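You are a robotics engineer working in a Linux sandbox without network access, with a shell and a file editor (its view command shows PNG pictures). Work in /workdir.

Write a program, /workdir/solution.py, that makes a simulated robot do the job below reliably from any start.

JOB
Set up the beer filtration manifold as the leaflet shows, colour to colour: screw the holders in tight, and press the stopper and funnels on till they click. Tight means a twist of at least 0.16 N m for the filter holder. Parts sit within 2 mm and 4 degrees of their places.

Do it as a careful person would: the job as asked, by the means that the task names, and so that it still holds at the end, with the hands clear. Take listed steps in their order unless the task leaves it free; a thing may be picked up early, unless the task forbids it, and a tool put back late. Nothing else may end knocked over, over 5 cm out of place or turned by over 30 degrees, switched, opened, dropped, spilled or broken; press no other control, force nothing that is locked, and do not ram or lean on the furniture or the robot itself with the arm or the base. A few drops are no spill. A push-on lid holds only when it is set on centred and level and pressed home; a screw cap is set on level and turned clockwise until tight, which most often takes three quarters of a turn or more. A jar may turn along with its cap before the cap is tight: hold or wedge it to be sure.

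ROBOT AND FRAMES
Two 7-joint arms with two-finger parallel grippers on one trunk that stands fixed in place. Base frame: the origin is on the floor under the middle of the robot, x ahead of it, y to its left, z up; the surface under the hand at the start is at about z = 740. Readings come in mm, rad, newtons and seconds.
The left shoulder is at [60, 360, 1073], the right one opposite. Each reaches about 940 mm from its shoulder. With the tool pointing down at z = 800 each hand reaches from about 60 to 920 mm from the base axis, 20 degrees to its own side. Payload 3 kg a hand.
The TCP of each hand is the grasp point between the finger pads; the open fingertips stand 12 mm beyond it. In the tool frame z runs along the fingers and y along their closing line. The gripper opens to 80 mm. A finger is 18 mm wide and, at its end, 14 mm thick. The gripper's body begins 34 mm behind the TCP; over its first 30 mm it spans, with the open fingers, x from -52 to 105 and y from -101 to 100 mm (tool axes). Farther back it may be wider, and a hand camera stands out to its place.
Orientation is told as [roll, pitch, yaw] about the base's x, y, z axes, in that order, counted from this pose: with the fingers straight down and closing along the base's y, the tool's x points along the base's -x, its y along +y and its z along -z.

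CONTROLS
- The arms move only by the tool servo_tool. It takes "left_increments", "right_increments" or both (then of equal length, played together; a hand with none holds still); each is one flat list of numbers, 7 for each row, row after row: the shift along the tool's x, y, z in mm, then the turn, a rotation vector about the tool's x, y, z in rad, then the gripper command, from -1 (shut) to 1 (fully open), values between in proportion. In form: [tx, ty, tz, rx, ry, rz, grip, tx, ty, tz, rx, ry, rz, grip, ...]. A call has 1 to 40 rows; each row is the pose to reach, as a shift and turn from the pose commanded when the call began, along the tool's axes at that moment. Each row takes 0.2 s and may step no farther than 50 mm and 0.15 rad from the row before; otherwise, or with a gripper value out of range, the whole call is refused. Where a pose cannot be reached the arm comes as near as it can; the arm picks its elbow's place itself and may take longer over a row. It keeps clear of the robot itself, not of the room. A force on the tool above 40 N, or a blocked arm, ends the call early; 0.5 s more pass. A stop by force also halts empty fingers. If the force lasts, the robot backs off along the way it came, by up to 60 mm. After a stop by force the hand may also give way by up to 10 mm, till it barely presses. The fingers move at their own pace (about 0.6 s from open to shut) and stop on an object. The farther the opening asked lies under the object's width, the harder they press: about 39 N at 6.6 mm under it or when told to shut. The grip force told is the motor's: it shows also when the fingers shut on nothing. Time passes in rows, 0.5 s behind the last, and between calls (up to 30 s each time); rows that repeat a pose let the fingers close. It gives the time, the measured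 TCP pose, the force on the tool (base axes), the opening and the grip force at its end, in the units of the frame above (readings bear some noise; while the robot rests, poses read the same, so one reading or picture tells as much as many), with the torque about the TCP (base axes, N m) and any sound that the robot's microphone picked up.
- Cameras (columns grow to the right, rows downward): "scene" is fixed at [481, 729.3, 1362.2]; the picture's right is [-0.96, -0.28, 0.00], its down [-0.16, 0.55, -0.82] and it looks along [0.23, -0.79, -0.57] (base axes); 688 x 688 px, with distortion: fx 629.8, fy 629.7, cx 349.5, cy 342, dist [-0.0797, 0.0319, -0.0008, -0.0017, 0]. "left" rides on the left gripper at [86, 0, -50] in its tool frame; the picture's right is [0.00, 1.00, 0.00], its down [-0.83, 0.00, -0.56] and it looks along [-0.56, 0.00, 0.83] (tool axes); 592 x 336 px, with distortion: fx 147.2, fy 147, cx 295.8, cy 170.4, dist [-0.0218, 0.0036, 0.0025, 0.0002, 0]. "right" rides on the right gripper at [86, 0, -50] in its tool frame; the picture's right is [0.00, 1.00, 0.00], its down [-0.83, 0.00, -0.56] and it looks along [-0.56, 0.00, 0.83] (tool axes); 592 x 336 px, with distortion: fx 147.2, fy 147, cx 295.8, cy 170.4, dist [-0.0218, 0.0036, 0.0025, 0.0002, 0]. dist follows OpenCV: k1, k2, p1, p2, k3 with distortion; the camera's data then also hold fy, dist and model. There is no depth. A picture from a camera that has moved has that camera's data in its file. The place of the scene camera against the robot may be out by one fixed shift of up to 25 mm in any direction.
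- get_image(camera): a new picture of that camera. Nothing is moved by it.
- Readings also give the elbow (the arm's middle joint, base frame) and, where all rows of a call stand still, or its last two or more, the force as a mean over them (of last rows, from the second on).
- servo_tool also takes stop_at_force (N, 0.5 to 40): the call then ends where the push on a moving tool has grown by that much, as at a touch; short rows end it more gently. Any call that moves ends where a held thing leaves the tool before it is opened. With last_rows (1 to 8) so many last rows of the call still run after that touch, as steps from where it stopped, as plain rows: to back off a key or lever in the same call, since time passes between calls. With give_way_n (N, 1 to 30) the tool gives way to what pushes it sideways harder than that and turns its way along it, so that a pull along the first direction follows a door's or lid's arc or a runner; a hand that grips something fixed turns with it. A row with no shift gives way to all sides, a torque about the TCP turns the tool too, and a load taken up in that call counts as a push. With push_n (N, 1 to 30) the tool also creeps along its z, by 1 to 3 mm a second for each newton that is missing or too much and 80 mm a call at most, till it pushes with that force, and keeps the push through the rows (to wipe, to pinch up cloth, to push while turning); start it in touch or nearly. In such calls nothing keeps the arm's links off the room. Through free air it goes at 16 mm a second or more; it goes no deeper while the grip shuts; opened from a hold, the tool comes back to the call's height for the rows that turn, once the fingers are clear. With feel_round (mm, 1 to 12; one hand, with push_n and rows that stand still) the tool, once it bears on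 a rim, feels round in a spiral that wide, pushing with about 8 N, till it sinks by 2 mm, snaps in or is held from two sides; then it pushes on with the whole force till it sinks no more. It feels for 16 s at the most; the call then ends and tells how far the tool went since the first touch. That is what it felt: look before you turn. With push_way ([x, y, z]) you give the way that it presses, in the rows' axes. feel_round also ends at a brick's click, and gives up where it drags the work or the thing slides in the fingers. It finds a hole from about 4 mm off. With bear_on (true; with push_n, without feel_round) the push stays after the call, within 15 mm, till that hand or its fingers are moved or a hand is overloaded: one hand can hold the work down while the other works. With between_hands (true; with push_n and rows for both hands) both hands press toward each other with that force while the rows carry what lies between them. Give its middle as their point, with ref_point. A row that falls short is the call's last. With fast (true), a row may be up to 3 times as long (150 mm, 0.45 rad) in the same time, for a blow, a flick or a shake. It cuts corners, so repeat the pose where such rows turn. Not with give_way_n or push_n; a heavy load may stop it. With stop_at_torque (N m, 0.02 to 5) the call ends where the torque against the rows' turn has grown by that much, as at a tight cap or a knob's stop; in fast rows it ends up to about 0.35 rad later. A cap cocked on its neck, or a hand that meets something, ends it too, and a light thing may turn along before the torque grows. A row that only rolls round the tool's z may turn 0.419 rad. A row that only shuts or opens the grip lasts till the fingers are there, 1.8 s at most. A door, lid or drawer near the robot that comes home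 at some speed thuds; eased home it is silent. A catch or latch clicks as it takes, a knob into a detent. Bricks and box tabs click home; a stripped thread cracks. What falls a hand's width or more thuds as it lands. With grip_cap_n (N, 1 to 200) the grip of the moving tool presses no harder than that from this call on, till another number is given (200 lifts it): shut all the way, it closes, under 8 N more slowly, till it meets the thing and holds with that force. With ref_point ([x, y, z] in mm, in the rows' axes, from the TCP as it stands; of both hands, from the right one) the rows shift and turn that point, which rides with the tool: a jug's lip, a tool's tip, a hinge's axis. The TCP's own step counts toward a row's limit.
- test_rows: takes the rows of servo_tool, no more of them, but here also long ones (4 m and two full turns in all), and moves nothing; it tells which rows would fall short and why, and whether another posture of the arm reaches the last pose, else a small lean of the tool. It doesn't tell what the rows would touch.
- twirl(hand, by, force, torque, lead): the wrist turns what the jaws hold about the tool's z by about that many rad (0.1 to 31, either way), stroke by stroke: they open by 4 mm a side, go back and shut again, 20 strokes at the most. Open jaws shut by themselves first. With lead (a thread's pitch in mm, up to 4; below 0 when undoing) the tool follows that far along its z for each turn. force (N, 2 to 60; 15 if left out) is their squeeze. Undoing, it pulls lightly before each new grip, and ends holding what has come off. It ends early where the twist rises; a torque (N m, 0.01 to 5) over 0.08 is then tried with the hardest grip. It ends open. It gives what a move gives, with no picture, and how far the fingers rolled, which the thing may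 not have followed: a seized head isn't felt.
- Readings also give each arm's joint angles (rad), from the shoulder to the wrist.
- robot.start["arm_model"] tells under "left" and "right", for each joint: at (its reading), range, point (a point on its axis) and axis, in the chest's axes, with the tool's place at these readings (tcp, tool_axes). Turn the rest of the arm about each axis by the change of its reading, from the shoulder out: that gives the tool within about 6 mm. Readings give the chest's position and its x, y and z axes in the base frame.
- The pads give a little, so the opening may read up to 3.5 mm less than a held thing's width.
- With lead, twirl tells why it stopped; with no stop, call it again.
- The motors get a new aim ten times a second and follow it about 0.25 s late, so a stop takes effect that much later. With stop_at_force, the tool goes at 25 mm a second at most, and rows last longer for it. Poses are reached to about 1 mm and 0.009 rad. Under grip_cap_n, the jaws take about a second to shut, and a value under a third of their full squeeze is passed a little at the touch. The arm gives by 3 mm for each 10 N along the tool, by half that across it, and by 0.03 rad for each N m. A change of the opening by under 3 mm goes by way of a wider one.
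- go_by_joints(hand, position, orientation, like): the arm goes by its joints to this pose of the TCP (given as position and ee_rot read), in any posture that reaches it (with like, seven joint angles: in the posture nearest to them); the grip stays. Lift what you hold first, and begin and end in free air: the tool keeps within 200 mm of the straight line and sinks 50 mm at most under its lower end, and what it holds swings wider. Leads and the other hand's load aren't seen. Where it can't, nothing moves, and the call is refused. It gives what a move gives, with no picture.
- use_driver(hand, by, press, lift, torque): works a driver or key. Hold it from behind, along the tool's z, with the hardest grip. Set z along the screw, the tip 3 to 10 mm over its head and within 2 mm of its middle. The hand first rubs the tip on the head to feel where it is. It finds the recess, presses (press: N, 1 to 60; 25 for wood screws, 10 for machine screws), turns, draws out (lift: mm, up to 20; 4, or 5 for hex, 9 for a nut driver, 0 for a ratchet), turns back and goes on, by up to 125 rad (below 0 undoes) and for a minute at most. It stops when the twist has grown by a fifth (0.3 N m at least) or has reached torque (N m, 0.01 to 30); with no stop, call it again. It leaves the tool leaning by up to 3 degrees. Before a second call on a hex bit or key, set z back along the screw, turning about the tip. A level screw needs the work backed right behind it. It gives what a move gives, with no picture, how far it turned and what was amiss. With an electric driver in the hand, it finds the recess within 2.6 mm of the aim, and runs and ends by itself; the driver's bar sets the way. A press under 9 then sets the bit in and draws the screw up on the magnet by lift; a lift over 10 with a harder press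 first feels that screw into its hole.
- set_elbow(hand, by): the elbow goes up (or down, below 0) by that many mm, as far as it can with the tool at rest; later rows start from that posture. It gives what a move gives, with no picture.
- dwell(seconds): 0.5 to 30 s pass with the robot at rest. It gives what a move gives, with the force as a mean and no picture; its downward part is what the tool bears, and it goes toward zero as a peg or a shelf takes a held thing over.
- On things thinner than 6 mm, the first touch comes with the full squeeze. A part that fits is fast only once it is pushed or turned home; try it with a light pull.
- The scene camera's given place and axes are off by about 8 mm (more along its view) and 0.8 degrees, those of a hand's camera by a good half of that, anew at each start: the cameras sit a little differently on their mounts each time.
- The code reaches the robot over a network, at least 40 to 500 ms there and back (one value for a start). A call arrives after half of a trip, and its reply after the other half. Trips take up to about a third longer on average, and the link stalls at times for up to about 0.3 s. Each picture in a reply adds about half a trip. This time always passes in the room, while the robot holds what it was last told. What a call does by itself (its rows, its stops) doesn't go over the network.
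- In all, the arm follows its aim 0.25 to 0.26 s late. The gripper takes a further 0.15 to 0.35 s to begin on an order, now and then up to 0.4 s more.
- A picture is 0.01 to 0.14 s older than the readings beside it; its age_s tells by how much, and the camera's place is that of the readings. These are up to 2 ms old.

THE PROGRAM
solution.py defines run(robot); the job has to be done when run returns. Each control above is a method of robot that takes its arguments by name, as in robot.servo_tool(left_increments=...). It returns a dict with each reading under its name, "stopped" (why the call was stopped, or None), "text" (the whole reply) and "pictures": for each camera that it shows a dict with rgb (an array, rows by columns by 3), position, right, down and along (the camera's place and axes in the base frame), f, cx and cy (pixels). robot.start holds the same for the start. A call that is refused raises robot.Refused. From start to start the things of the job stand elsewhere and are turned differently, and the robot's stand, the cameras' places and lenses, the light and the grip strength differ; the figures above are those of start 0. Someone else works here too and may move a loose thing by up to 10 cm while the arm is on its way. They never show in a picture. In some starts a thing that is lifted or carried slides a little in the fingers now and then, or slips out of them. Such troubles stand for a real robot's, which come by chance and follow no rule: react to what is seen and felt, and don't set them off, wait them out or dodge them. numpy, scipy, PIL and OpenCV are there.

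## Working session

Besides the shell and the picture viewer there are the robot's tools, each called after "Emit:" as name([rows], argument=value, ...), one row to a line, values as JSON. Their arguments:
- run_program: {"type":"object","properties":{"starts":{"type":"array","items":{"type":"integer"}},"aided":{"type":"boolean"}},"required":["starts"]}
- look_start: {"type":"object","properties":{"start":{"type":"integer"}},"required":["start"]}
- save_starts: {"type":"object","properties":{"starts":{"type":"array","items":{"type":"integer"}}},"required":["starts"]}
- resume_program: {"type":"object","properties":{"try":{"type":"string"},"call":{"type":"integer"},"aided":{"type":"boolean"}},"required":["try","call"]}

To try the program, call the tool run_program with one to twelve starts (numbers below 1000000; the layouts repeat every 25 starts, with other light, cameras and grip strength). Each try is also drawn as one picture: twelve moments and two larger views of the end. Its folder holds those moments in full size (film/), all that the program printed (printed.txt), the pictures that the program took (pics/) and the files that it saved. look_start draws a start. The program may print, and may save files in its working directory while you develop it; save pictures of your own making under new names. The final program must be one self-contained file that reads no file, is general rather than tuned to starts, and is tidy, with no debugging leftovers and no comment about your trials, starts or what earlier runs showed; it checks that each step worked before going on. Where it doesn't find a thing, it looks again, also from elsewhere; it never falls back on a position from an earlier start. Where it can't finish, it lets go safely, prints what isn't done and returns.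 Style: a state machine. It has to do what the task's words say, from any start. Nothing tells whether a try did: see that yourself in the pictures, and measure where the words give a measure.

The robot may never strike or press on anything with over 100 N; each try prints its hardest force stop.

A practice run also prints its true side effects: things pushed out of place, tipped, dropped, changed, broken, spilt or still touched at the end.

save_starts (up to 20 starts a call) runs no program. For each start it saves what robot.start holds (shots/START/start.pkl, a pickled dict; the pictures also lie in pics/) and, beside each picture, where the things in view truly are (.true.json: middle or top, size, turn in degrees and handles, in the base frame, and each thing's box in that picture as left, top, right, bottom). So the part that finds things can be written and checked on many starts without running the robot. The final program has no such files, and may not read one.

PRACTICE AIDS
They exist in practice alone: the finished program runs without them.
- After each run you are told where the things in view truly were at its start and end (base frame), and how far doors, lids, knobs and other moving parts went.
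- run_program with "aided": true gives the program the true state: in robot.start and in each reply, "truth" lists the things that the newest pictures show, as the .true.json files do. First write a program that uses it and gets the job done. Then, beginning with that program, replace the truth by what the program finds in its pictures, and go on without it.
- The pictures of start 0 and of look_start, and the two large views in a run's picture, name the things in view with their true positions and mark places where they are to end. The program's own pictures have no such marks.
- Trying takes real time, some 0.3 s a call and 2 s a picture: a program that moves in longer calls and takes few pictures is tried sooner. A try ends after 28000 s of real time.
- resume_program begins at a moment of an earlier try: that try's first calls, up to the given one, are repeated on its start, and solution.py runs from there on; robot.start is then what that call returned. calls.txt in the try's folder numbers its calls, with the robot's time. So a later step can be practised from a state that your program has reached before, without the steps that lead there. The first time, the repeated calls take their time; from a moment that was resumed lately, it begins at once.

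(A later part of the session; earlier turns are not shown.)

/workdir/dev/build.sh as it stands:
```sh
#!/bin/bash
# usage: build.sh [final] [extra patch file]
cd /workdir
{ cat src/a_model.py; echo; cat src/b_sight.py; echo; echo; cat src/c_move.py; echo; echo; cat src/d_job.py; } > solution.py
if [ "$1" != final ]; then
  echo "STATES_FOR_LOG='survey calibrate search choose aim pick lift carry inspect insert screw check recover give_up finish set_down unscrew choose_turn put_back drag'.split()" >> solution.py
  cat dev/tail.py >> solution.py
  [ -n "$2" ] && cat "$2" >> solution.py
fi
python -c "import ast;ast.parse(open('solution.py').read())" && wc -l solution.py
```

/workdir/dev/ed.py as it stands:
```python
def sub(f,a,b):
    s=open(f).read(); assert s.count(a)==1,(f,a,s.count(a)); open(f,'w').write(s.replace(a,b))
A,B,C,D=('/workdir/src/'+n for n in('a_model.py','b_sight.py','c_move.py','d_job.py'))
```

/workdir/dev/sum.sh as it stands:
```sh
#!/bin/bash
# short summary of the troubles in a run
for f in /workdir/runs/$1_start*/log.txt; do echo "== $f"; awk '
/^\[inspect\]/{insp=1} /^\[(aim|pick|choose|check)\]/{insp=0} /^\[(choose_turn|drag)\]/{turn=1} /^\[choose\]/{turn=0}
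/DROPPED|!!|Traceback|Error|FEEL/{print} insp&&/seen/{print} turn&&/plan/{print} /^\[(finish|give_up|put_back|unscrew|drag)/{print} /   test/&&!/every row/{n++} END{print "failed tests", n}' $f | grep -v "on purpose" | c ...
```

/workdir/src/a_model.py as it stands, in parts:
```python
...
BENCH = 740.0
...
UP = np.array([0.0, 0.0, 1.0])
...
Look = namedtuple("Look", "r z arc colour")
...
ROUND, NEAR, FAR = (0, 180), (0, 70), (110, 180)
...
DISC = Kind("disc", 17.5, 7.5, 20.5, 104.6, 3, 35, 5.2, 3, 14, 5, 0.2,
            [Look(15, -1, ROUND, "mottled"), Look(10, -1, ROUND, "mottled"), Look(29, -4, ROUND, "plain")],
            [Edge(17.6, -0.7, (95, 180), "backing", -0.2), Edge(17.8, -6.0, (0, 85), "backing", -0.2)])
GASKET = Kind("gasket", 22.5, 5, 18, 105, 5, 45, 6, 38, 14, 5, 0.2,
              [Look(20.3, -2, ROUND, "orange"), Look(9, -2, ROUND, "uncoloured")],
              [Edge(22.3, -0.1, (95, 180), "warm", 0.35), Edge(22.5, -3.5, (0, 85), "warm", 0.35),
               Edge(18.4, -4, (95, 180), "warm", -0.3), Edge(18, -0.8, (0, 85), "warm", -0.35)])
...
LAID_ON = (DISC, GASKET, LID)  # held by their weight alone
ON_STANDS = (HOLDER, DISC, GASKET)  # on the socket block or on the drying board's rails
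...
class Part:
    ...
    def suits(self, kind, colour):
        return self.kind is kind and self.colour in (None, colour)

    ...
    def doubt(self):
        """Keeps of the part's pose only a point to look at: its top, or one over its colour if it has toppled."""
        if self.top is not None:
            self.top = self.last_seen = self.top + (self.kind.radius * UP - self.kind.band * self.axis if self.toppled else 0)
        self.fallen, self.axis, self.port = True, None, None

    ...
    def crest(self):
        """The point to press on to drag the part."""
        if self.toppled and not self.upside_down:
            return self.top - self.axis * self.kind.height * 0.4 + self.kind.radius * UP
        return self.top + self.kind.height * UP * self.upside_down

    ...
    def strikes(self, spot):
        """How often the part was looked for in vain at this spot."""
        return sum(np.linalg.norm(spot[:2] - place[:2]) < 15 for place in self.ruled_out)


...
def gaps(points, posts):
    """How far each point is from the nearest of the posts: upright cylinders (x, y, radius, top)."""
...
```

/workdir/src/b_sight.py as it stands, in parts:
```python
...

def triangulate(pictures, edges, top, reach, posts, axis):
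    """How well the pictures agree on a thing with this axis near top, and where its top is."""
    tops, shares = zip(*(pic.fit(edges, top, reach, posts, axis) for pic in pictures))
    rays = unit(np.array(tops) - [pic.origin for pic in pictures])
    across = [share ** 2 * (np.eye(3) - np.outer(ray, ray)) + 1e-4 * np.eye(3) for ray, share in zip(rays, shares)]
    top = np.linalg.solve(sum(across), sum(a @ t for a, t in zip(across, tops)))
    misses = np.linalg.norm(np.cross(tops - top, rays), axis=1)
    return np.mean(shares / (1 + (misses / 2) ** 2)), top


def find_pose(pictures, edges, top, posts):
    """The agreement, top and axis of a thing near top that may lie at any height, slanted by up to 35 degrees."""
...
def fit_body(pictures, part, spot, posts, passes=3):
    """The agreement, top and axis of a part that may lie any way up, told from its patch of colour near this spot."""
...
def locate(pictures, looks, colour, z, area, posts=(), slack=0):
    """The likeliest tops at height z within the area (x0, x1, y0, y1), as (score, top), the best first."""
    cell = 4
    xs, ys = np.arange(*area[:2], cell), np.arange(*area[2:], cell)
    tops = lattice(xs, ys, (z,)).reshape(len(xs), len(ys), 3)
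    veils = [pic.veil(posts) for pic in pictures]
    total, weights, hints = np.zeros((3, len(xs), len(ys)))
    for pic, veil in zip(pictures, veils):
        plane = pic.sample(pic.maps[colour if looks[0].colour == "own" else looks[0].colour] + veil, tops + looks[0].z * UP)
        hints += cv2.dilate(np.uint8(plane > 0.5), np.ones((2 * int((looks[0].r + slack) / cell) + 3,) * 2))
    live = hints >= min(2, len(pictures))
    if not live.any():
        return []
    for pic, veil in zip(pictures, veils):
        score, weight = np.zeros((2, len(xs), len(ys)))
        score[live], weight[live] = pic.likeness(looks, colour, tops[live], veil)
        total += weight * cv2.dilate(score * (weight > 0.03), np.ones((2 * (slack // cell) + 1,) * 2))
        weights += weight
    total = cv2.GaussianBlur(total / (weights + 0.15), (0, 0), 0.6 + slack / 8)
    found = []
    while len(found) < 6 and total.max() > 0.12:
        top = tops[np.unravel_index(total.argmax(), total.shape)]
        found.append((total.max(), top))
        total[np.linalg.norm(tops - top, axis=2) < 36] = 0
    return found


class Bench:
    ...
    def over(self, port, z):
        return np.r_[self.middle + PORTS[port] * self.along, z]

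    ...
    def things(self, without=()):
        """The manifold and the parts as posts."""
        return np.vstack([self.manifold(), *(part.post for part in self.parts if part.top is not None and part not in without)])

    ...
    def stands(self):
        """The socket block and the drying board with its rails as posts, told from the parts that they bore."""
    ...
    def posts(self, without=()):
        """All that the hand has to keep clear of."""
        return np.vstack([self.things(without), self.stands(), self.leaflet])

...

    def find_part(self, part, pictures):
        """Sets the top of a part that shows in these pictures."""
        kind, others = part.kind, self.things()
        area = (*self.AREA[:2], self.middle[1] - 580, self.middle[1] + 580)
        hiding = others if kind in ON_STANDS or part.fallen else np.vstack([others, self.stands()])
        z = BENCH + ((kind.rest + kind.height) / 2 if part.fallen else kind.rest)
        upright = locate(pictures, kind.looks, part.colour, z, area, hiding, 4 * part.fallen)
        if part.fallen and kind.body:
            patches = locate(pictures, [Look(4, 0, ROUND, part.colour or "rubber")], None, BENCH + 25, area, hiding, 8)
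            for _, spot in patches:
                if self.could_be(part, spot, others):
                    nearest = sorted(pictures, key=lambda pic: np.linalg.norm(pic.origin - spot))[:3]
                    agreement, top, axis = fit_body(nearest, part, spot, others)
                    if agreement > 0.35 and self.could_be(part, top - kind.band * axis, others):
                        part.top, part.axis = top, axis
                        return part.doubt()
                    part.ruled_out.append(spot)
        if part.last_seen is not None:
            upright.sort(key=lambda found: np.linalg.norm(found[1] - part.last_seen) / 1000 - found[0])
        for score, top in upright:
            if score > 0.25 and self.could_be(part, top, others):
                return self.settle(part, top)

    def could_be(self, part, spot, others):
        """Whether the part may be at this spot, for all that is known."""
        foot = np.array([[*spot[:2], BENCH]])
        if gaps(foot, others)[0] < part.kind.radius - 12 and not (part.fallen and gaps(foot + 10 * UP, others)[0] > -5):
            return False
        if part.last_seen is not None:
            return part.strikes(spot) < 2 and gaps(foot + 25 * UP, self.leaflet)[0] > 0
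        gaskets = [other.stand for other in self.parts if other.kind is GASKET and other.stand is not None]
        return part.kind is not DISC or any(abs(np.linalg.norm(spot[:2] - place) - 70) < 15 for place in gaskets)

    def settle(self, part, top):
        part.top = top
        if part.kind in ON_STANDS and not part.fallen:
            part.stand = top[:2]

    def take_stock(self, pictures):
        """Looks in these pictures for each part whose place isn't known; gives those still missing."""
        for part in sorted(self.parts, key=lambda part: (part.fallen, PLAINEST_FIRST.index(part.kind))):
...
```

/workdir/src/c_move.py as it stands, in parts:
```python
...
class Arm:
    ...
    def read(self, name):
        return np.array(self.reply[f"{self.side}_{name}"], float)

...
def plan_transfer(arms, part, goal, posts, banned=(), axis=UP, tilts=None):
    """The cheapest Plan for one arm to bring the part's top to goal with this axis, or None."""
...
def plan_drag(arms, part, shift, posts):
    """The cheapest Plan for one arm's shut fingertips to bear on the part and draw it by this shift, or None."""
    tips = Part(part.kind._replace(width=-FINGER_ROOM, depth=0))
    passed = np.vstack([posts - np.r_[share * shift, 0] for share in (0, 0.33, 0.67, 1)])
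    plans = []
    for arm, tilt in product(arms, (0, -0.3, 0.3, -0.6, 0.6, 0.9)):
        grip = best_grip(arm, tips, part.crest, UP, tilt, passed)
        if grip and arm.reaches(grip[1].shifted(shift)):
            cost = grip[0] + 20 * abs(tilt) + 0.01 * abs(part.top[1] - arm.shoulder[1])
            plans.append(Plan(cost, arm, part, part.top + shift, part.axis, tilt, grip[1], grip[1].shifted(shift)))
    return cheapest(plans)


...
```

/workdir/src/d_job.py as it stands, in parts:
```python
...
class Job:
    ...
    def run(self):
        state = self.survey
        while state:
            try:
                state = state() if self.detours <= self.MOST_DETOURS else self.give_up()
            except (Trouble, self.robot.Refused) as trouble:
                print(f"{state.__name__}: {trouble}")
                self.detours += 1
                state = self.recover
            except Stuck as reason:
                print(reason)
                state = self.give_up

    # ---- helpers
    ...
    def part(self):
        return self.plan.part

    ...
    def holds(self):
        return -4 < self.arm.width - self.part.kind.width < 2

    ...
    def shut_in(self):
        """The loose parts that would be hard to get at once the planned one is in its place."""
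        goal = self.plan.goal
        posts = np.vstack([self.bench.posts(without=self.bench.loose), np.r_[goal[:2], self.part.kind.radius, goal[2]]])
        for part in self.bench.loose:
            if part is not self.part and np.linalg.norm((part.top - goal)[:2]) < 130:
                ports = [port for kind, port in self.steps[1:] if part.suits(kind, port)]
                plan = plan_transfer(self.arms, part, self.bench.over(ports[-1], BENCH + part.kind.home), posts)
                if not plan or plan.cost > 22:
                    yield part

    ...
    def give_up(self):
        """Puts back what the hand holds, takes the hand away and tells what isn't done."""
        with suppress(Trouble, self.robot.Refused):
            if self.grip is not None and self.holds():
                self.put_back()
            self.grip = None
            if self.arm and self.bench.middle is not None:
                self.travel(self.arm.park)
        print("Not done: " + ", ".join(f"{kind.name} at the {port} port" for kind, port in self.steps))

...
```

```bash
cd /workdir/dev; cp -r ../src src_v4; cat > e1.py <<'EOF'
from ed import *
sub(B,'while len(found) < 6 and','while len(found) < 12 and')
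sub(B,'''def triangulate(pictures,''','''def nearest(pictures, spot):
    return sorted(pictures, key=lambda pic: np.linalg.norm(pic.origin - spot))[:3]


def triangulate(pictures,''')
s=open(B).read()
a=s.index('    def find_part(self'); b=s.index('    def settle(self')
s=s[:a]+'''    def find_part(self, part, pictures):
        """Sets the top of a part that shows in these pictures."""
        kind, others = part.kind, self.things()
        area = (*self.AREA[:2], self.middle[1] - 580, self.middle[1] + 580)
        hiding = others if kind in ON_STANDS or part.fallen else np.vstack([others, self.stands()])
        if part.fallen and kind.body:
            patch = [Look(4, 0, ROUND, part.colour or "rubber")]
            for _, spot in locate(pictures, patch, None, BENCH + 25, area, hiding, 8)[:6]:
                if self.could_be(part, spot, others):
                    agreement, top, axis = fit_body(nearest(pictures, spot), part, spot, others)
                    if agreement > 0.35 and self.could_be(part, top - kind.band * axis, others):
                        part.top, part.axis = top, axis
                        return part.doubt()
                    part.ruled_out.append(spot)
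        z = BENCH + ((kind.rest + kind.height) / 2 if part.fallen else kind.rest)
        found = [(score, top) for score, top in locate(pictures, kind.looks, part.colour, z, area, hiding, 4 * part.fallen)
                 if score > 0.25 and self.could_be(part, top, others)]
        if part.last_seen is not None:
            found.sort(key=lambda pair: np.linalg.norm(pair[1] - part.last_seen) / 1000 - pair[0])
            if kind in LAID_ON:
                return self.confirm(part, pictures, found[:4], others)
        if found:
            self.settle(part, found[0][1])

    def confirm(self, part, pictures, found, others):
        """Takes that of the likely tops where the part's edges show best; the more pictures, the less will do."""
        best, chosen = 0.27 - 0.015 * len(pictures), None
        for score, spot in found:
            agreement, top, _ = find_pose(nearest(pictures, spot), part.kind.edges, spot, others)
            if score * agreement > best and np.linalg.norm(top - spot) < 22 and self.could_be(part, top, others):
                best, chosen = score * agreement, top
        if chosen is None:
            return
        if part.fallen or abs(chosen[2] - BENCH - part.kind.rest) > 8:
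            part.top = chosen
            part.doubt()
        else:
            self.settle(part, np.r_[chosen[:2], BENCH + part.kind.rest])

    def could_be(self, part, spot, others):
        """Whether the part may be at this spot, for all that is known."""
        foot = np.array([[*spot[:2], BENCH]])
        if gaps(foot, others)[0] < part.kind.radius - 12 and not (part.fallen and gaps(foot + 10 * UP, others)[0] > -5):
            return False
        twins = [other.top for other in self.loose if other.kind is part.kind and other.top is not None and other is not part]
        if any(np.linalg.norm((spot - top)[:2]) < 20 for top in twins):
            return False
        if part.last_seen is not None:
            return part.strikes(spot) < 2 and gaps(foot + 25 * UP, self.leaflet)[0] > 0
        gaskets = [other.stand for other in self.parts if other.kind is GASKET and other.stand is not None]
        return part.kind is not DISC or any(abs(np.linalg.norm(spot[:2] - place) - 70) < 15 for place in gaskets)

'''+s[b:]
open(B,'w').write(s)
sub(C,'''    passed = np.vstack(''','''    posts = posts[posts[:, 3] > part.crest[2] + 1]
    passed = np.vstack(''')
sub(D,'''                ports = [port for kind, port in self.steps[1:] if part.suits(kind, port)]
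                plan = plan_transfer(self.arms, part, self.bench.over(ports[-1], BENCH + part.kind.home), posts)
''','''                port = [port for kind, port in self.steps if part.suits(kind, port)][-1]
                plan = plan_transfer(self.arms, part, self.bench.over(port, BENCH + part.kind.home), posts)
''')
sub(D,'''            except Stuck as reason:
                print(reason)
                state = self.give_up
''','''            except Exception as reason:
                print(f"{state.__name__} can't go on: {reason}")
                state = self.give_up
''')
sub(D,'''        with suppress(Trouble, self.robot.Refused):
            if self.grip is not None and self.holds():''','''        with suppress(Exception):
            if self.grip is not None and self.holds():''')
EOF
python e1.py; cat > p_cur.py <<'EOF'
EOF
cat p_drop.py > p_cur.py; cat >> p_cur.py <<'EOF'
DROP = {'disc': 1, 'gasket': 1, 'lid': 1}; SIDE = 1; DZ = (0, 100); ALONG = (-1, -0.5)
EOF
./build.sh dev p_cur.py 2>&1 || true; cd /workdir; dev/build.sh dev dev/p_cur.py
```

```text
cat: p_cur.py: No such file or directory
1588 solution.py
1608 solution.py
```

Emit:
run_program(starts=[3,6,14,17,23,24], aided=true)

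```text
start 3: the program ran to its end; ended at 1369 s after 633 calls; force stops 0; side effects: none; picture: runs/031_start3/film.png
truly, at the start (base frame, mm): sintered disc middle [738.0, -247.0, 757.0], turned -123.0 degrees; gasket ring middle [679.0, -209.0, 755.0], turned -123.0 degrees; funnel lid middle [313.0, -51.0, 752.0], turned 147.0 degrees; sintered disc middle [692.0, -318.0, 757.0], turned -123.0 degrees; gasket ring middle [633.0, -280.0, 755.0], turned -123.0 degrees; funnel lid middle [464.0, -264.0, 752.0], turned -163.0 degrees; filter holder middle [662.0, 343.0, 769.0], turned -106.0 degrees; filter funnel middle [459.0, 360.0, 779.0], turned 19.0 degrees; filter holder middle [637.0, 257.0, 769.0], turned -106.0 degrees; filter funnel middle [623.0, -52.0, 779.0], turned -55.0 degrees; rubber stopper middle [668.0, 151.0, 755.0], turned -21.0 degrees; drying board middle [685.0, -264.0, 746.0], turned -123.0 degrees; socket block middle [650.0, 300.0, 752.0], turned -106.0 degrees
truly, at the end (base frame, mm): funnel lid middle [560.0, -56.0, 917.0], turned 138.0 degrees; sintered disc middle [560.0, 135.0, 841.0], turned -106.0 degrees; gasket ring middle [560.0, 135.0, 843.0], turned -106.0 degrees; funnel lid middle [560.0, 135.0, 917.0], turned -154.0 degrees; filter holder middle [560.0, 135.0, 817.0], turned -112.0 degrees; filter funnel middle [560.0, 135.0, 872.0], turned 9.0 degrees; filter holder middle [560.0, -55.0, 817.0], turned -107.0 degrees; filter funnel middle [560.0, -55.0, 872.0], turned -52.0 degrees; rubber stopper middle [560.0, 40.0, 813.0], turned -21.0 degrees; air filter middle [415.0, 645.0, 769.0], turned -90.0 degrees; hose plug middle [356.0, -658.0, 748.0], turned 0.0 degrees; air filter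 middle [415.0, 700.0, 769.0], turned -90.0 degrees; stirrer motor middle [530.0, 670.0, 778.0], turned -90.0 degrees; hose plug middle [416.0, -698.0, 748.0], turned 0.0 degrees; spacer sleeve middle [415.0, 745.0, 762.0], turned -90.0 degrees; sparger tube middle [635.0, 695.0, 829.0], turned -90.0 degrees
lift: dropped on purpose
lift: dropped on purpose
lift: dropped on purpose
lift: dropped on purpose
lift: dropped on purpose
lift: dropped on purpose
The manifold is set up.

start 6: the program ran to its end; ended at 1501 s after 632 calls; force stops 0; side effects: none; picture: runs/031_start6/film.png
truly, at the start (base frame, mm): sintered disc middle [506.0, -278.0, 757.0], turned -77.0 degrees; gasket ring middle [437.0, -294.0, 755.0], turned -77.0 degrees; funnel lid middle [448.0, -532.0, 752.0], turned -147.0 degrees; sintered disc middle [524.0, -360.0, 757.0], turned -77.0 degrees; gasket ring middle [456.0, -375.0, 755.0], turned -77.0 degrees; funnel lid middle [467.0, -97.0, 752.0], turned 159.0 degrees; filter holder middle [640.0, 203.0, 769.0], turned -106.0 degrees; filter funnel middle [348.0, 167.0, 779.0], turned -150.0 degrees; filter holder middle [615.0, 117.0, 769.0], turned -106.0 degrees; filter funnel middle [677.0, 306.0, 779.0], turned -78.0 degrees; rubber stopper middle [355.0, -18.0, 755.0], turned 145.0 degrees; socket block middle [627.0, 160.0, 752.0], turned -106.0 degrees; drying board middle [481.0, -327.0, 746.0], turned -77.0 degrees; manifold leaflet middle [748.0, -177.0, 873.0], turned -78.0 degrees
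truly, at the end (base frame, mm): funnel lid middle [509.0, 35.0, 917.0], turned -120.0 degrees; funnel lid middle [510.0, -155.0, 917.0], turned 167.0 degrees; filter holder middle [510.0, 35.0, 817.0], turned -133.0 degrees; filter funnel middle [510.0, 35.0, 872.0], turned -150.0 degrees; filter holder middle [510.0, -155.0, 817.0], turned -115.0 degrees; filter funnel middle [510.0, -155.0, 872.0], turned -104.0 degrees; rubber stopper middle [510.0, -60.0, 813.0], turned 136.0 degrees; air filter middle [365.0, 545.0, 769.0], turned -90.0 degrees; air filter middle [365.0, 600.0, 769.0], turned -90.0 degrees; stirrer motor middle [480.0, 570.0, 778.0], turned -90.0 degrees; sparger tube middle [585.0, 595.0, 829.0], turned -90.0 degrees; spacer sleeve middle [365.0, 645.0, 762.0], turned -90.0 degrees; temperature probe middle [585.0, 645.0, 829.0], turned -90.0 degrees; port stopper middle [480.0, 670.0, 772.0], turned -90.0 degrees; peg board middle [365.0, 670.0, 749.0], turned -90.0 degrees; impeller middle [365.0, 705.0, 755.0], turned -90.0 degrees
lift: dropped on purpose
lift: dropped on purpose
lift: dropped on purpose
lift: dropped on purpose
lift: dropped on purpose
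lift: dropped on purpose
The manifold is set up.

start 14: the program ran to its end; ended at 1607 s after 739 calls; force stops 0; side effects: none; picture: runs/031_start14/film.png
truly, at the start (base frame, mm): sintered disc middle [588.0, -236.0, 757.0], turned -75.0 degrees; gasket ring middle [520.0, -254.0, 755.0], turned -75.0 degrees; funnel lid middle [417.0, -183.0, 752.0], turned 61.0 degrees; sintered disc middle [610.0, -317.0, 757.0], turned -75.0 degrees; gasket ring middle [542.0, -335.0, 755.0], turned -75.0 degrees; funnel lid middle [488.0, -17.0, 752.0], turned 2.0 degrees; filter holder middle [705.0, 350.0, 769.0], turned -82.0 degrees; filter funnel middle [421.0, 316.0, 779.0], turned -164.0 degrees; filter holder middle [717.0, 261.0, 769.0], turned -82.0 degrees; filter funnel middle [544.0, 258.0, 779.0], turned -168.0 degrees; rubber stopper middle [611.0, 357.0, 755.0], turned -175.0 degrees; manifold leaflet middle [839.0, -85.0, 873.0], turned -98.0 degrees; drying board middle [565.0, -285.0, 746.0], turned -75.0 degrees; socket block middle [711.0, 306.0, 752.0], turned -82.0 degrees
truly, at the end (base frame, mm): sintered disc middle [610.0, -105.0, 841.0], turned -84.0 degrees; gasket ring middle [610.0, -104.0, 843.0], turned -74.0 degrees; funnel lid middle [610.0, 86.0, 917.0], turned 73.0 degrees; funnel lid middle [610.0, -106.0, 917.0], turned -7.0 degrees; filter holder middle [610.0, 85.0, 817.0], turned -86.0 degrees; filter funnel middle [610.0, 85.0, 872.0], turned -173.0 degrees; filter holder middle [610.0, -105.0, 817.0], turned -97.0 degrees; filter funnel middle [610.0, -105.0, 872.0], turned -177.0 degrees; rubber stopper middle [610.0, -10.0, 813.0], turned 168.0 degrees; hose plug middle [406.0, -708.0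, 748.0], turned 0.0 degrees; stirrer motor middle [580.0, 620.0, 778.0], turned -90.0 degrees; hose plug middle [466.0, -748.0, 748.0], turned 0.0 degrees; sparger tube middle [685.0, 645.0, 829.0], turned -90.0 degrees; temperature probe middle [685.0, 695.0, 829.0], turned -90.0 degrees; drying board middle [565.0, -285.0, 746.0], turned -75.0 degrees; probe rack middle [685.0, 720.0, 801.0], turned -90.0 degrees
lift: dropped on purpose
lift: dropped on purpose
lift: dropped on purpose
lift: dropped on purpose
check: the gasket sits +2.6 mm off its height
lift: dropped on purpose
carry: the right arm was stopped: stopped in row 3 (right hand): the held thing left the tool; the commanded pose is now the measured one
lift: dropped on purpose
The manifold is set up.

start 17: the program ran to its end; ended at 1669 s after 701 calls; force stops 0; side effects: none; picture: runs/031_start17/film.png
truly, at the start (base frame, mm): sintered disc middle [601.0, -168.0, 757.0], turned -113.0 degrees; gasket ring middle [537.0, -140.0, 755.0], turned -113.0 degrees; funnel lid middle [707.0, 50.0, 752.0], turned -90.0 degrees; sintered disc middle [568.0, -245.0, 757.0], turned -113.0 degrees; gasket ring middle [504.0, -217.0, 755.0], turned -113.0 degrees; funnel lid middle [608.0, 86.0, 752.0], turned -151.0 degrees; filter holder middle [599.0, 371.0, 769.0], turned -128.0 degrees; filter funnel middle [447.0, 330.0, 779.0], turned -155.0 degrees; filter holder middle [543.0, 300.0, 769.0], turned -128.0 degrees; filter funnel middle [481.0, 86.0, 779.0], turned 57.0 degrees; rubber stopper middle [762.0, 268.0, 755.0], turned 137.0 degrees; drying board middle [553.0, -192.0, 746.0], turned -113.0 degrees; socket block middle [571.0, 335.0, 752.0], turned -128.0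 degrees; manifold leaflet middle [918.0, -68.0, 873.0], turned -85.0 degrees
truly, at the end (base frame, mm): funnel lid middle [661.0, 135.0, 917.0], turned -126.0 degrees; funnel lid middle [661.0, -55.0, 917.0], turned -160.0 degrees; filter holder middle [660.0, 135.0, 817.0], turned -128.0 degrees; filter funnel middle [660.0, 135.0, 872.0], turned -164.0 degrees; filter holder middle [660.0, -55.0, 817.0], turned -137.0 degrees; filter funnel middle [660.0, -55.0, 872.0], turned 57.0 degrees; rubber stopper middle [660.0, 40.0, 813.0], turned 119.0 degrees; hose plug middle [456.0, -658.0, 748.0], turned 0.0 degrees; hose plug middle [516.0, -698.0, 748.0], turned 0.0 degrees; socket block middle [571.0, 335.0, 752.0], turned -128.0 degrees
lift: dropped on purpose
lift: dropped on purpose
lift: dropped on purpose
lift: dropped on purpose
lift: dropped on purpose
lift: dropped on purpose
The manifold is set up.

start 23: the program ran to its end; ended at 1627 s after 623 calls; force stops 0; side effects: none; picture: runs/031_start23/film.png
truly, at the start (base frame, mm): sintered disc middle [557.0, -301.0, 757.0], turned -63.0 degrees; gasket ring middle [494.0, -333.0, 755.0], turned -63.0 degrees; funnel lid middle [335.0, -56.0, 752.0], turned -126.0 degrees; sintered disc middle [595.0, -376.0, 757.0], turned -63.0 degrees; gasket ring middle [532.0, -407.0, 755.0], turned -63.0 degrees; funnel lid middle [366.0, -241.0, 752.0], turned -11.0 degrees; filter holder middle [686.0, 225.0, 769.0], turned -116.0 degrees; filter funnel middle [391.0, 48.0, 779.0], turned 155.0 degrees; filter holder middle [647.0, 144.0, 769.0], turned -116.0 degrees; filter funnel middle [359.0, 217.0, 779.0], turned 0.0 degrees; rubber stopper middle [519.0, 325.0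, 755.0], turned -135.0 degrees; socket block middle [666.0, 185.0, 752.0], turned -116.0 degrees; drying board middle [544.0, -354.0, 746.0], turned -63.0 degrees; manifold leaflet middle [809.0, -141.0, 873.0], turned -78.0 degrees; sparger tube middle [635.0, 595.0, 829.0], turned -90.0 degrees; stirrer motor middle [530.0, 570.0, 778.0], turned -90.0 degrees
truly, at the end (base frame, mm): funnel lid middle [560.0, -155.0, 917.0], turned -144.0 degrees; funnel lid middle [560.0, 35.0, 917.0], turned -2.0 degrees; filter holder middle [560.0, 35.0, 817.0], turned -122.0 degrees; filter funnel middle [560.0, 35.0, 872.0], turned 155.0 degrees; filter holder middle [560.0, -155.0, 817.0], turned -127.0 degrees; filter funnel middle [560.0, -155.0, 872.0], turned -17.0 degrees; rubber stopper middle [560.0, -60.0, 813.0], turned -153.0 degrees; air filter middle [415.0, 545.0, 769.0], turned -90.0 degrees; air filter middle [415.0, 600.0, 769.0], turned -90.0 degrees; spacer sleeve middle [415.0, 645.0, 762.0], turned -90.0 degrees; stirrer motor middle [530.0, 570.0, 778.0], turned -90.0 degrees; peg board middle [415.0, 670.0, 749.0], turned -90.0 degrees; impeller middle [415.0, 705.0, 755.0], turned -90.0 degrees; sparger tube middle [635.0, 595.0, 829.0], turned -90.0 degrees; port stopper middle [530.0, 670.0, 772.0], turned -90.0 degrees; temperature probe middle [635.0, 645.0, 829.0], turned -90.0 degrees
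lift: dropped on purpose
lift: dropped on purpose
lift: dropped on purpose
lift: dropped on purpose
lift: dropped on purpose
lift: dropped on purpose
The manifold is set up.

start 24: the program ran to its end; ended at 1487 s after 635 calls; force stops 0; side effects: none; picture: runs/031_start24/film.png
truly, at the start (base frame, mm): sintered disc middle [540.0, -329.0, 757.0], turned -97.0 degrees; gasket ring middle [471.0, -320.0, 755.0], turned -97.0 degrees; funnel lid middle [749.0, -356.0, 752.0], turned -175.0 degrees; sintered disc middle [529.0, -413.0, 757.0], turned -97.0 degrees; gasket ring middle [460.0, -404.0, 755.0], turned -97.0 degrees; funnel lid middle [360.0, -293.0, 752.0], turned -80.0 degrees; filter holder middle [668.0, 204.0, 769.0], turned -86.0 degrees; filter funnel middle [366.0, 114.0, 779.0], turned -162.0 degrees; filter holder middle [673.0, 114.0, 769.0], turned -86.0 degrees; filter funnel middle [393.0, 0.0, 779.0], turned -104.0 degrees; rubber stopper middle [633.0, -104.0, 755.0], turned 87.0 degrees; drying board middle [500.0, -367.0, 746.0], turned -97.0 degrees; socket block middle [671.0, 159.0, 752.0], turned -86.0 degrees; manifold leaflet middle [866.0, -26.0, 873.0], turned -91.0 degrees
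truly, at the end (base frame, mm): funnel lid middle [559.0, -15.0, 917.0], turned -155.0 degrees; funnel lid middle [561.0, -205.0, 917.0], turned -80.0 degrees; filter holder middle [560.0, -15.0, 817.0], turned -93.0 degrees; filter funnel middle [560.0, -15.0, 872.0], turned -161.0 degrees; filter holder middle [560.0, -205.0, 817.0], turned -96.0 degrees; filter funnel middle [560.0, -205.0, 872.0], turned -122.0 degrees; rubber stopper middle [560.0, -110.0, 813.0], turned 87.0 degrees; stirrer motor middle [530.0, 520.0, 778.0], turned -90.0 degrees; sparger tube middle [635.0, 545.0, 829.0], turned -90.0 degrees; drying board middle [500.0, -367.0, 746.0], turned -97.0 degrees; probe rack middle [635.0, 620.0, 801.0], turned -90.0 degrees; hose plug middle [356.0, -808.0, 748.0], turned 0.0 degrees; hose plug middle [416.0, -848.0, 748.0], turned 0.0 degrees
lift: dropped on purpose
lift: dropped on purpose
lift: dropped on purpose
lift: dropped on purpose
lift: dropped on purpose
lift: dropped on purpose
The manifold is set up.
```

```bash
cd /workdir; dev/sum.sh 031 150 | grep -v "^\[finish" | head -100
```

```text
== /workdir/runs/031_start14/log.txt
   DROPPED disc 0.00 [ 610.2 -314.9  852.6] ([611.0, -315.0, 757.0], 0)
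   seen disc 0.59 at [ 610.9 -314.9  760.2] [[0.0, 0.0, 1.0]] true-d [ 0.1 -0.1] top-d -0.2 tilt 0 [611.0, -315.0, 757.0] cd [-0.1  0.1 -0.5]
   DROPPED disc 0.00 [ 588.3 -236.8  824.4] ([588.0, -237.0, 757.0], 0)
   seen disc 0.60 at [ 587.9 -237.3  760.1] [[0.0, 0.0, 1.0]] true-d [0.1 0.3] top-d -0.1 tilt 0 [588.0, -237.0, 757.0] cd [-0.1 -0.3 -0.7]
   DROPPED gasket 0.00 [ 542.5 -334.4  809.7] ([543.0, -334.0, 755.0], 0)
   seen gasket 0.90 at [ 542.8 -334.6  758.5] [[0.0, 0.0, 1.0]] true-d [0.2 0.6] top-d -0.5 tilt 0 [543.0, -334.0, 755.0] cd [-0.2 -0.6  1. ]
   DROPPED gasket 0.00 [ 520.6 -255.2  802.9] ([521.0, -255.0, 755.0], 0)
   seen gasket 0.91 at [ 520.9 -255.4  758.5] [[0.0, 0.0, 1.0]] true-d [0.1 0.4] top-d -0.5 tilt 0 [521.0, -255.0, 755.0] cd [-0.1 -0.4  1. ]
   !! Trouble the gasket sits +2.6 mm off its height
   seen gasket 0.69 at [ 611.1 -105.5  845.4] [[0.0, 0.0, 1.0]] true-d [-0.1  0.5] top-d -0.4 tilt 0 [611.0, -105.0, 843.0] cd [ 0.1 -0.5 -0.1]
   DROPPED lid 0.00 [ 417.2 -183.8  871.1] ([417.0, -183.0, 752.0], 0)
   seen lid 0.93 at [ 417.4 -183.2  765.3] [[0.0, 0.0, 1.0]] true-d [-0.4  0.2] top-d -0.3 tilt 0 [417.0, -183.0, 752.0] cd [ 0.4 -0.2  0.8]
   !! Trouble the right arm was stopped: stopped in row 3 (right hand): the held thing left the tool; the commanded pose is now the measured one
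   seen lid 0.93 at [ 416.6 -181.8  765.1] [[0.0, 0.0, 1.0]] true-d [ 0.4 -0.2] top-d -0.1 tilt 0 [417.0, -182.0, 752.0] cd [-0.4  0.2  0.6]
   DROPPED lid 0.00 [486.4 -17.7 853.4] ([486.0, -16.0, 752.0], 0)
   seen lid 0.92 at [485.8 -15.7 765.5] [[0.0, 0.0, 1.0]] true-d [ 0.2 -0.3] top-d -0.5 tilt 0 [486.0, -16.0, 752.0] cd [-0.2  0.3  1. ]
failed tests 
== /workdir/runs/031_start17/log.txt
   DROPPED disc 0.00 [ 569.3 -245.   832.5] ([569.0, -245.0, 757.0], 0)
   seen disc 0.57 at [ 569.6 -244.9  760.3] [[0.0, 0.0, 1.0]] true-d [-0.6 -0.1] top-d -0.3 tilt 0 [569.0, -245.0, 757.0] cd [ 0.6  0.1 -0.5]
   DROPPED disc 0.00 [ 601.1 -168.2  809.3] ([601.0, -168.0, 757.0], 0)
   seen disc 0.56 at [ 600.4 -168.5  760.7] [[-0.0, -0.0, 1.0]] true-d [0.6 0.5] top-d -0.7 tilt 0 [601.0, -168.0, 757.0] cd [-0.6 -0.5 -0. ]
   DROPPED gasket 0.00 [ 504.8 -217.9  827.9] ([486.0, -263.0, 747.0], 170)
   seen gasket 0.89 at [ 486.1 -263.5  749.6] [[-0.05, -0.17, 0.98]] true-d [-0.1  0.5] top-d 3.4 tilt 170 [486.0, -263.0, 747.0] cd [ 0.2 -0.1  0.1]
   DROPPED gasket 0.00 [ 484.2 -264.3  804.3] ([483.0, -264.0, 746.0], 170)
   seen gasket 0.89 at [ 482.5 -264.9  749.3] [[-0.05, -0.17, 0.98]] true-d [0.5 0.9] top-d 3.7 tilt 170 [483.0, -264.0, 746.0] cd [-0.4 -0.5  0.8]
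   DROPPED lid 0.00 [459.7 -22.2 837.1] ([462.0, -19.0, 752.0], 0)
   seen lid 0.85 at [461.8 -19.2 764.5] [[0.0, 0.0, 1.0]] true-d [0.2 0.2] top-d 0.5 tilt 0 [462.0, -19.0, 752.0] cd [-0.2 -0.2  0. ]
   DROPPED lid 0.00 [608.2  86.4 811.8] ([601.0, 93.0, 752.0], 0)
   seen lid 0.84 at [601.9  92.8 764. ] [[0.0, 0.0, 1.0]] true-d [-0.9  0.2] top-d 1.0 tilt 0 [601.0, 93.0, 752.0] cd [ 0.9 -0.2 -0.5]
failed tests 
== /workdir/runs/031_start23/log.txt
   DROPPED disc 0.00 [ 595.3 -375.6  880.7] ([595.0, -376.0, 757.0], 0)
   seen disc 0.54 at [ 595.4 -375.5  760.5] [[-0.0, 0.0, 1.0]] true-d [-0.4 -0.5] top-d -0.5 tilt 0 [595.0, -376.0, 757.0] cd [ 0.4  0.5 -0.3]
   DROPPED disc 0.00 [ 558.  -301.1  850.9] ([558.0, -301.0, 757.0], 0)
   seen disc 0.56 at [ 558.1 -301.   760.5] [[0.0, 0.0, 1.0]] true-d [-0.1  0. ] top-d -0.5 tilt 0 [558.0, -301.0, 757.0] cd [ 0.1 -0.  -0.2]
   DROPPED gasket 0.00 [ 496.  -333.1  804.6] ([495.0, -333.0, 755.0], 0)
   seen gasket 0.90 at [ 495.4 -333.2  758.6] [[0.0, 0.0, 1.0]] true-d [-0.4  0.2] top-d -0.6 tilt 0 [495.0, -333.0, 755.0] cd [ 0.4 -0.2  1.1]
   DROPPED gasket 0.00 [ 531.7 -407.   801.8] ([531.0, -407.0, 755.0], 0)
   seen gasket 0.90 at [ 531.4 -407.2  758.9] [[0.0, 0.0, 1.0]] true-d [-0.4  0.2] top-d -0.9 tilt 0 [531.0, -407.0, 755.0] cd [ 0.4 -0.2  1.4]
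   DROPPED lid 0.00 [ 364.8 -242.   874. ] ([366.0, -242.0, 752.0], 0)
   seen lid 0.93 at [ 366.4 -242.3  765.7] [[0.0, 0.0, 1.0]] true-d [-0.4  0.3] top-d -0.7 tilt 0 [366.0, -242.0, 752.0] cd [ 0.4 -0.3  1.2]
   DROPPED lid 0.00 [335.  -57.  875.3] ([334.0, -58.0, 752.0], 0)
   seen lid 0.91 at [334.5 -57.6 765.4] [[0.0, 0.0, 1.0]] true-d [-0.5 -0.4] top-d -0.4 tilt 0 [334.0, -58.0, 752.0] cd [0.5 0.4 0.9]
failed tests 
== /workdir/runs/031_start24/log.txt
   DROPPED disc 0.00 [ 528.4 -411.5  892.3] ([528.0, -412.0, 757.0], 0)
   seen disc 0.58 at [ 528.4 -411.7  760.7] [[-0.0, 0.0, 1.0]] true-d [-0.4 -0.3] top-d -0.7 tilt 0 [528.0, -412.0, 757.0] cd [ 0.4  0.3 -0. ]
   DROPPED disc 0.00 [ 540.1 -329.   846.2] ([540.0, -329.0, 757.0], 0)
   seen disc 0.60 at [ 540.1 -329.3  760.6] [[-0.0, -0.0, 1.0]] true-d [-0.1  0.3] top-d -0.6 tilt 0 [540.0, -329.0, 757.0] cd [ 0.1 -0.3 -0.2]
   DROPPED gasket 0.00 [ 469.8 -322.5  842.2] ([470.0, -323.0, 755.0], 0)
   seen gasket 0.91 at [ 469.2 -322.9  758.8] [[0.0, 0.0, 1.0]] true-d [ 0.8 -0.1] top-d -0.8 tilt 0 [470.0, -323.0, 755.0] cd [-0.8  0.1  1.3]
   DROPPED gasket 0.00 [ 461.6 -404.   836.1] ([461.0, -404.0, 755.0], 0)
   seen gasket 0.91 at [ 460.8 -404.2  758.8] [[0.0, 0.0, 1.0]] true-d [0.2 0.2] top-d -0.8 tilt 0 [461.0, -404.0, 755.0] cd [-0.2 -0.2  1.3]
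   DROPPED lid 0.00 [ 749.1 -356.8  864.7] ([749.0, -359.0, 752.0], 0)
   seen lid 0.92 at [ 748.4 -359.1  765.6] [[0.0, 0.0, 1.0]] true-d [0.6 0.1] top-d -0.6 tilt 0 [749.0, -359.0, 752.0] cd [-0.6 -0.1  1.1]
   DROPPED lid 0.00 [ 360.3 -292.8  853.6] ([360.0, -293.0, 752.0], 0)
   seen lid 0.90 at [ 360.  -292.7  765.7] [[0.0, 0.0, 1.0]] true-d [-0.  -0.3] top-d -0.7 tilt 0 [360.0, -293.0, 752.0] cd [0.  0.3 1.2]
failed tests 
== /workdir/runs/031_start3/log.txt
   DROPPED disc 0.00 [ 691.7 -318.4  885.2] ([692.0, -319.0, 757.0], 0)
   seen disc 0.54 at [ 692.5 -319.   760.4] [[0.0, 0.0, 1.0]] true-d [-0.5 -0. ] top-d -0.4 tilt 0 [692.0, -319.0, 757.0] cd [ 0.5  0.  -0.3]
   DROPPED disc 0.00 [ 737.8 -246.7  886.6] ([737.0, -247.0, 757.0], 0)
   seen disc 0.52 at [ 737.2 -247.1  760.1] [[0.0, 0.0, 1.0]] true-d [-0.2  0.1] top-d -0.1 tilt 0 [737.0, -247.0, 757.0] cd [ 0.2 -0.1 -0.7]
   DROPPED gasket 0.00 [ 632.4 -279.4  818.4] ([632.0, -278.0, 755.0], 0)
   seen gasket 0.91 at [ 632.4 -278.7  758.8] [[0.0, 0.0, 1.0]] true-d [-0.4  0.7] top-d -0.8 tilt 0 [632.0, -278.0, 755.0] cd [ 0.4 -0.7  1.3]
   DROPPED gasket 0.00 [ 679.2 -209.3  886.5] ([679.0, -209.0, 755.0], 0)
   seen gasket 0.92 at [ 679.2 -209.6  758.7] [[0.0, 0.0, 1.0]] true-d [-0.2  0.6] top-d -0.7 tilt 0 [679.0, -209.0, 755.0] cd [ 0.2 -0.6  1.2]
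   DROPPED lid 0.00 [ 464.1 -264.5  892.2] ([464.0, -264.0, 752.0], 0)
   seen lid 0.92 at [ 464.  -264.1  765. ] [[0.0, 0.0, 1.0]] true-d [0.  0.1] top-d 0.0 tilt 0 [464.0, -264.0, 752.0] cd [-0.  -0.1  0.5]
   DROPPED lid 0.00 [314.6 -51.  823.8] ([313.0, -52.0, 752.0], 0)
   seen lid 0.86 at [313.4 -52.  765.2] [[0.0, 0.0, 1.0]] true-d [-0.4  0. ] top-d -0.2 tilt 0 [313.0, -52.0, 752.0] cd [ 0.4 -0.   0.7]
failed tests 
== /workdir/runs/031_start6/log.txt
   DROPPED disc 0.00 [ 525.6 -360.7  813.6] ([526.0, -361.0, 757.0], 0)
   seen disc 0.64 at [ 525.8 -361.   760.1] [[0.0, 0.0, 1.0]] true-d [0.2 0. ] top-d -0.1 tilt 0 [526.0, -361.0, 757.0] cd [-0.2 -0.  -0.6]
   DROPPED disc 0.00 [ 506.2 -278.2  834.9] ([506.0, -278.0, 757.0], 0)
   seen disc 0.64 at [ 505.8 -278.5  760.1] [[0.0, 0.0, 1.0]] true-d [0.2 0.5] top-d -0.1 tilt 0 [506.0, -278.0, 757.0] cd [-0.2 -0.5 -0.7]
   DROPPED gasket 0.00 [ 456.3 -373.8  812. ] ([456.0, -374.0, 755.0], 0)
   seen gasket 0.86 at [ 456.1 -373.8  758.5] [[0.0, 0.0, 1.0]] true-d [-0.1 -0.2] top-d -0.5 tilt 0 [456.0, -374.0, 755.0] cd [0.1 0.2 1. ]
   DROPPED gasket 0.00 [ 437.4 -295.1  866.6] ([438.0, -295.0, 755.0], 0)
   seen gasket 0.87 at [ 437.6 -295.1  758.9] [[0.0, 0.0, 1.0]] true-d [0.4 0.1] top-d -0.9 tilt 0 [438.0, -295.0, 755.0] cd [-0.4 -0.1  1.4]
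   DROPPED lid 0.00 [ 448.5 -530.4  847.5] ([448.0, -530.0, 752.0], 0)
   seen lid 0.93 at [ 448.3 -530.   765.4] [[0.0, 0.0, 1.0]] true-d [-0.3  0. ] top-d -0.4 tilt 0 [448.0, -530.0, 752.0] cd [ 0.3 -0.   0.9]
   DROPPED lid 0.00 [466.8 -97.3 895.3] ([465.0, -98.0, 752.0], 0)
   seen lid 0.96 at [465.5 -98.3 765.6] [[0.0, 0.0, 1.0]] true-d [-0.5  0.3] top-d -0.6 tilt 0 [465.0, -98.0, 752.0] cd [ 0.5 -0.3  1.1]
failed tests 
```

```bash
cd /workdir; n=$(grep -n "sits +2.6" runs/031_start14/log.txt | cut -d: -f1); sed -n "$((n-17)),$((n+2))p" runs/031_start14/log.txt | cut -c1-200; sed -n "$((n+3)),$((n+120))p" runs/031_start14/log.txt | grep -v "^      #" | head -30 | cut -c1-170
```

```text
      #445 t1006 servo r n1  p[ 609.8 -104.5  884.7] r[0.003, 0.003, 0.162] F[ 0.4 -1.  -0.4] w44.6   
      #446 t1007 servo r n1  p[ 610.9 -104.5  872. ] r[-0.002, -0.005, 0.154] F[0.  0.9 0.8] w44.6   
[insert] t1007 #446 gasket red right
      #447 t1008 servo r n1  p[ 610.7 -104.7  872.3] r[0.001, 0.002, 0.153] F[ 0.   0.4 -0.5] w44.6   
      #448 t1010 servo r n6 {'stop_at_force': 4} p[ 610.  -103.5  862.4] r[0.001, 0.003, 0.153] F[0.1 0.1 1. ] w44.6   
      #449 t1011 servo r n1  p[ 610.9 -104.   861.1] r[0.004, 0.003, 0.162] F[ 0.3  0.6 -0.6] w44.6   
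      #450 t1012 servo r n1  p[ 610.6 -104.8  861.2] r[-0.002, -0.005, 0.154] F[-0.2  0.3 -0.6] w44.6   
      #451 t1015 servo r n18 {'stop_at_force': 5} p[ 611.7 -105.4  855. ] r[-0.002, -0.003, 0.154] F[-0.9  0.1 -0.2] w44.6 stopped in row 13 (right hand): FORCE  [-0.1, 0.6, 0.6, 2.0, -0.5, 0.7, 0.6]
      #452 t1016 servo r n3  p[ 611.7 -105.4  855. ] r[-0.002, -0.003, 0.154] F[ 0.2  0.4 -0.3] w59.3   
      #453 t1018 servo r n7  p[ 611.2 -105.5  874.6] r[-0.002, -0.003, 0.154] F[-0.3  0.  -0.2] w59.3   
[choose] t1018 #453 gasket red right
[check] t1018 #453 gasket red right
      #454 t1021 servo r n3  p[ 611.2 -105.5  874.5] r[-0.002, -0.003, 0.154] F[-0.9  0.5  0.3] w38.6   
      #455 t1022 servo r n1  p[ 611.4 -105.5  875.6] r[-0.002, -0.003, 0.163] F[-0.6 -0.1 -0.3] w38.6   
      #456 t1023 servo r n1  p[ 610.1 -105.   874. ] r[0.002, 0.004, 0.154] F[-0.1  0.1  0.6] w38.6   
      #457 t1028 servo r n30 {'stop_at_force': 5} p[ 609.5 -105.1  859.6] r[0.002, 0.004, 0.154] F[-0.2  0.2 -0.6] w38.6 stopped in row 24 (right hand): FORCE  [-0.1, 0.6, 0.6, 2.0, -0.5, 0.7, 0.6]
      #458 t1030 servo r n7  p[ 609.8 -104.9  878. ] r[0.002, 0.004, 0.154] F[ 0.5  0.2 -0.1] w38.6   
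   !! Trouble the gasket sits +2.6 mm off its height
   pat gasket 2.6 true-d [0.9 0. ] top-d 0.0 tilt 0
[recover] t1030 #458 gasket red right
[choose] t1035 #461 gasket red right
[inspect] t1035 #461 gasket red right
   seen gasket 0.69 at [ 611.1 -105.5  845.4] [[0.0, 0.0, 1.0]] true-d [-0.1  0.5] top-d -0.4 tilt 0 [611.0, -105.0, 843.0] cd [ 0.1 -0.5 -0.1]
   cpu 5.0
[choose] t1050 #471 gasket red right
   plan gasket right c2.9 pick [ 611.1 -105.5  853.7] y0.16 t0.00 place [ 610.1 -105.   853.3] y0.16 t0.00
[aim] t1050 #471 gasket red right
   seen gasket 0.74 at [ 611.1 -105.4  845.4]  true-d [-0.1  0.4] top-d -0.4 tilt 0 [611.0, -105.0, 843.0] cd [ 0.1 -0.4 -0.1]
   plan gasket right c2.9 pick [ 611.1 -105.4  853.7] y0.16 t0.00 place [ 610.1 -105.   853.3] y0.16 t0.00
[pick] t1065 #475 gasket red right
   seen gasket 0.59 at [ 611.1 -105.6  845.4]  true-d [-1.1  0.6] top-d 0.6 tilt 1 [610.0, -105.0, 844.0] cd [ 1.1 -0.6 -1.1]
[lift] t1080 #484 gasket red right
[carry] t1082 #485 gasket red right
[insert] t1083 #486 gasket red right
[choose] t1095 #493 gasket red right
[check] t1095 #493 gasket red right
   pat gasket 0.6 true-d [0.9 1. ] top-d 0.0 tilt 0
[choose] t1106 #497 gasket red right
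   plan blue funnel left c0.8 pick [420. 318. 813.] y0.00 t0.00 place [609.9  85.  906. ] y-0.16 t0.00
[aim] t1106 #497 blue funnel blue right
   seen blue funnel 0.71 at [421.1 315.9 818. ]  true-d [-0.1  0.1] top-d 0.0 tilt 0 [421.0, 316.0, 779.0] cd [ 0.1 -0.1  0. ]
   plan blue funnel left c0.8 pick [421.1 315.9 813. ] y0.00 t0.00 place [609.9  85.  906. ] y-0.16 t0.00
[pick] t1117 #503 blue funnel blue left
   seen blue funnel 0.68 at [421.2 316.3 818. ]  true-d [-0.2 -0.3] top-d 0.0 tilt 0 [421.0, 316.0, 779.0] cd [0.2 0.3 0. ]
[lift] t1132 #513 blue funnel blue left
[carry] t1134 #514 blue funnel blue left
[insert] t1143 #517 blue funnel blue left
[choose] t1161 #524 blue funnel blue left
[check] t1161 #524 blue funnel blue left
   pat blue funnel 0.4 true-d [0.1 0. ] top-d 0.0 tilt 0
```

```bash
cd /workdir; cat dev/p_drop.py > dev/p_cur.py; cat >> dev/p_cur.py <<'EOF'
DROP = {'holder': 1, 'stopper': 1, 'funnel': 1}; SIDE = 1; DZ = (0, 90); ALONG = (-1, -0.5)
EOF
dev/build.sh dev dev/p_cur.py
```

```text
1608 solution.py
```

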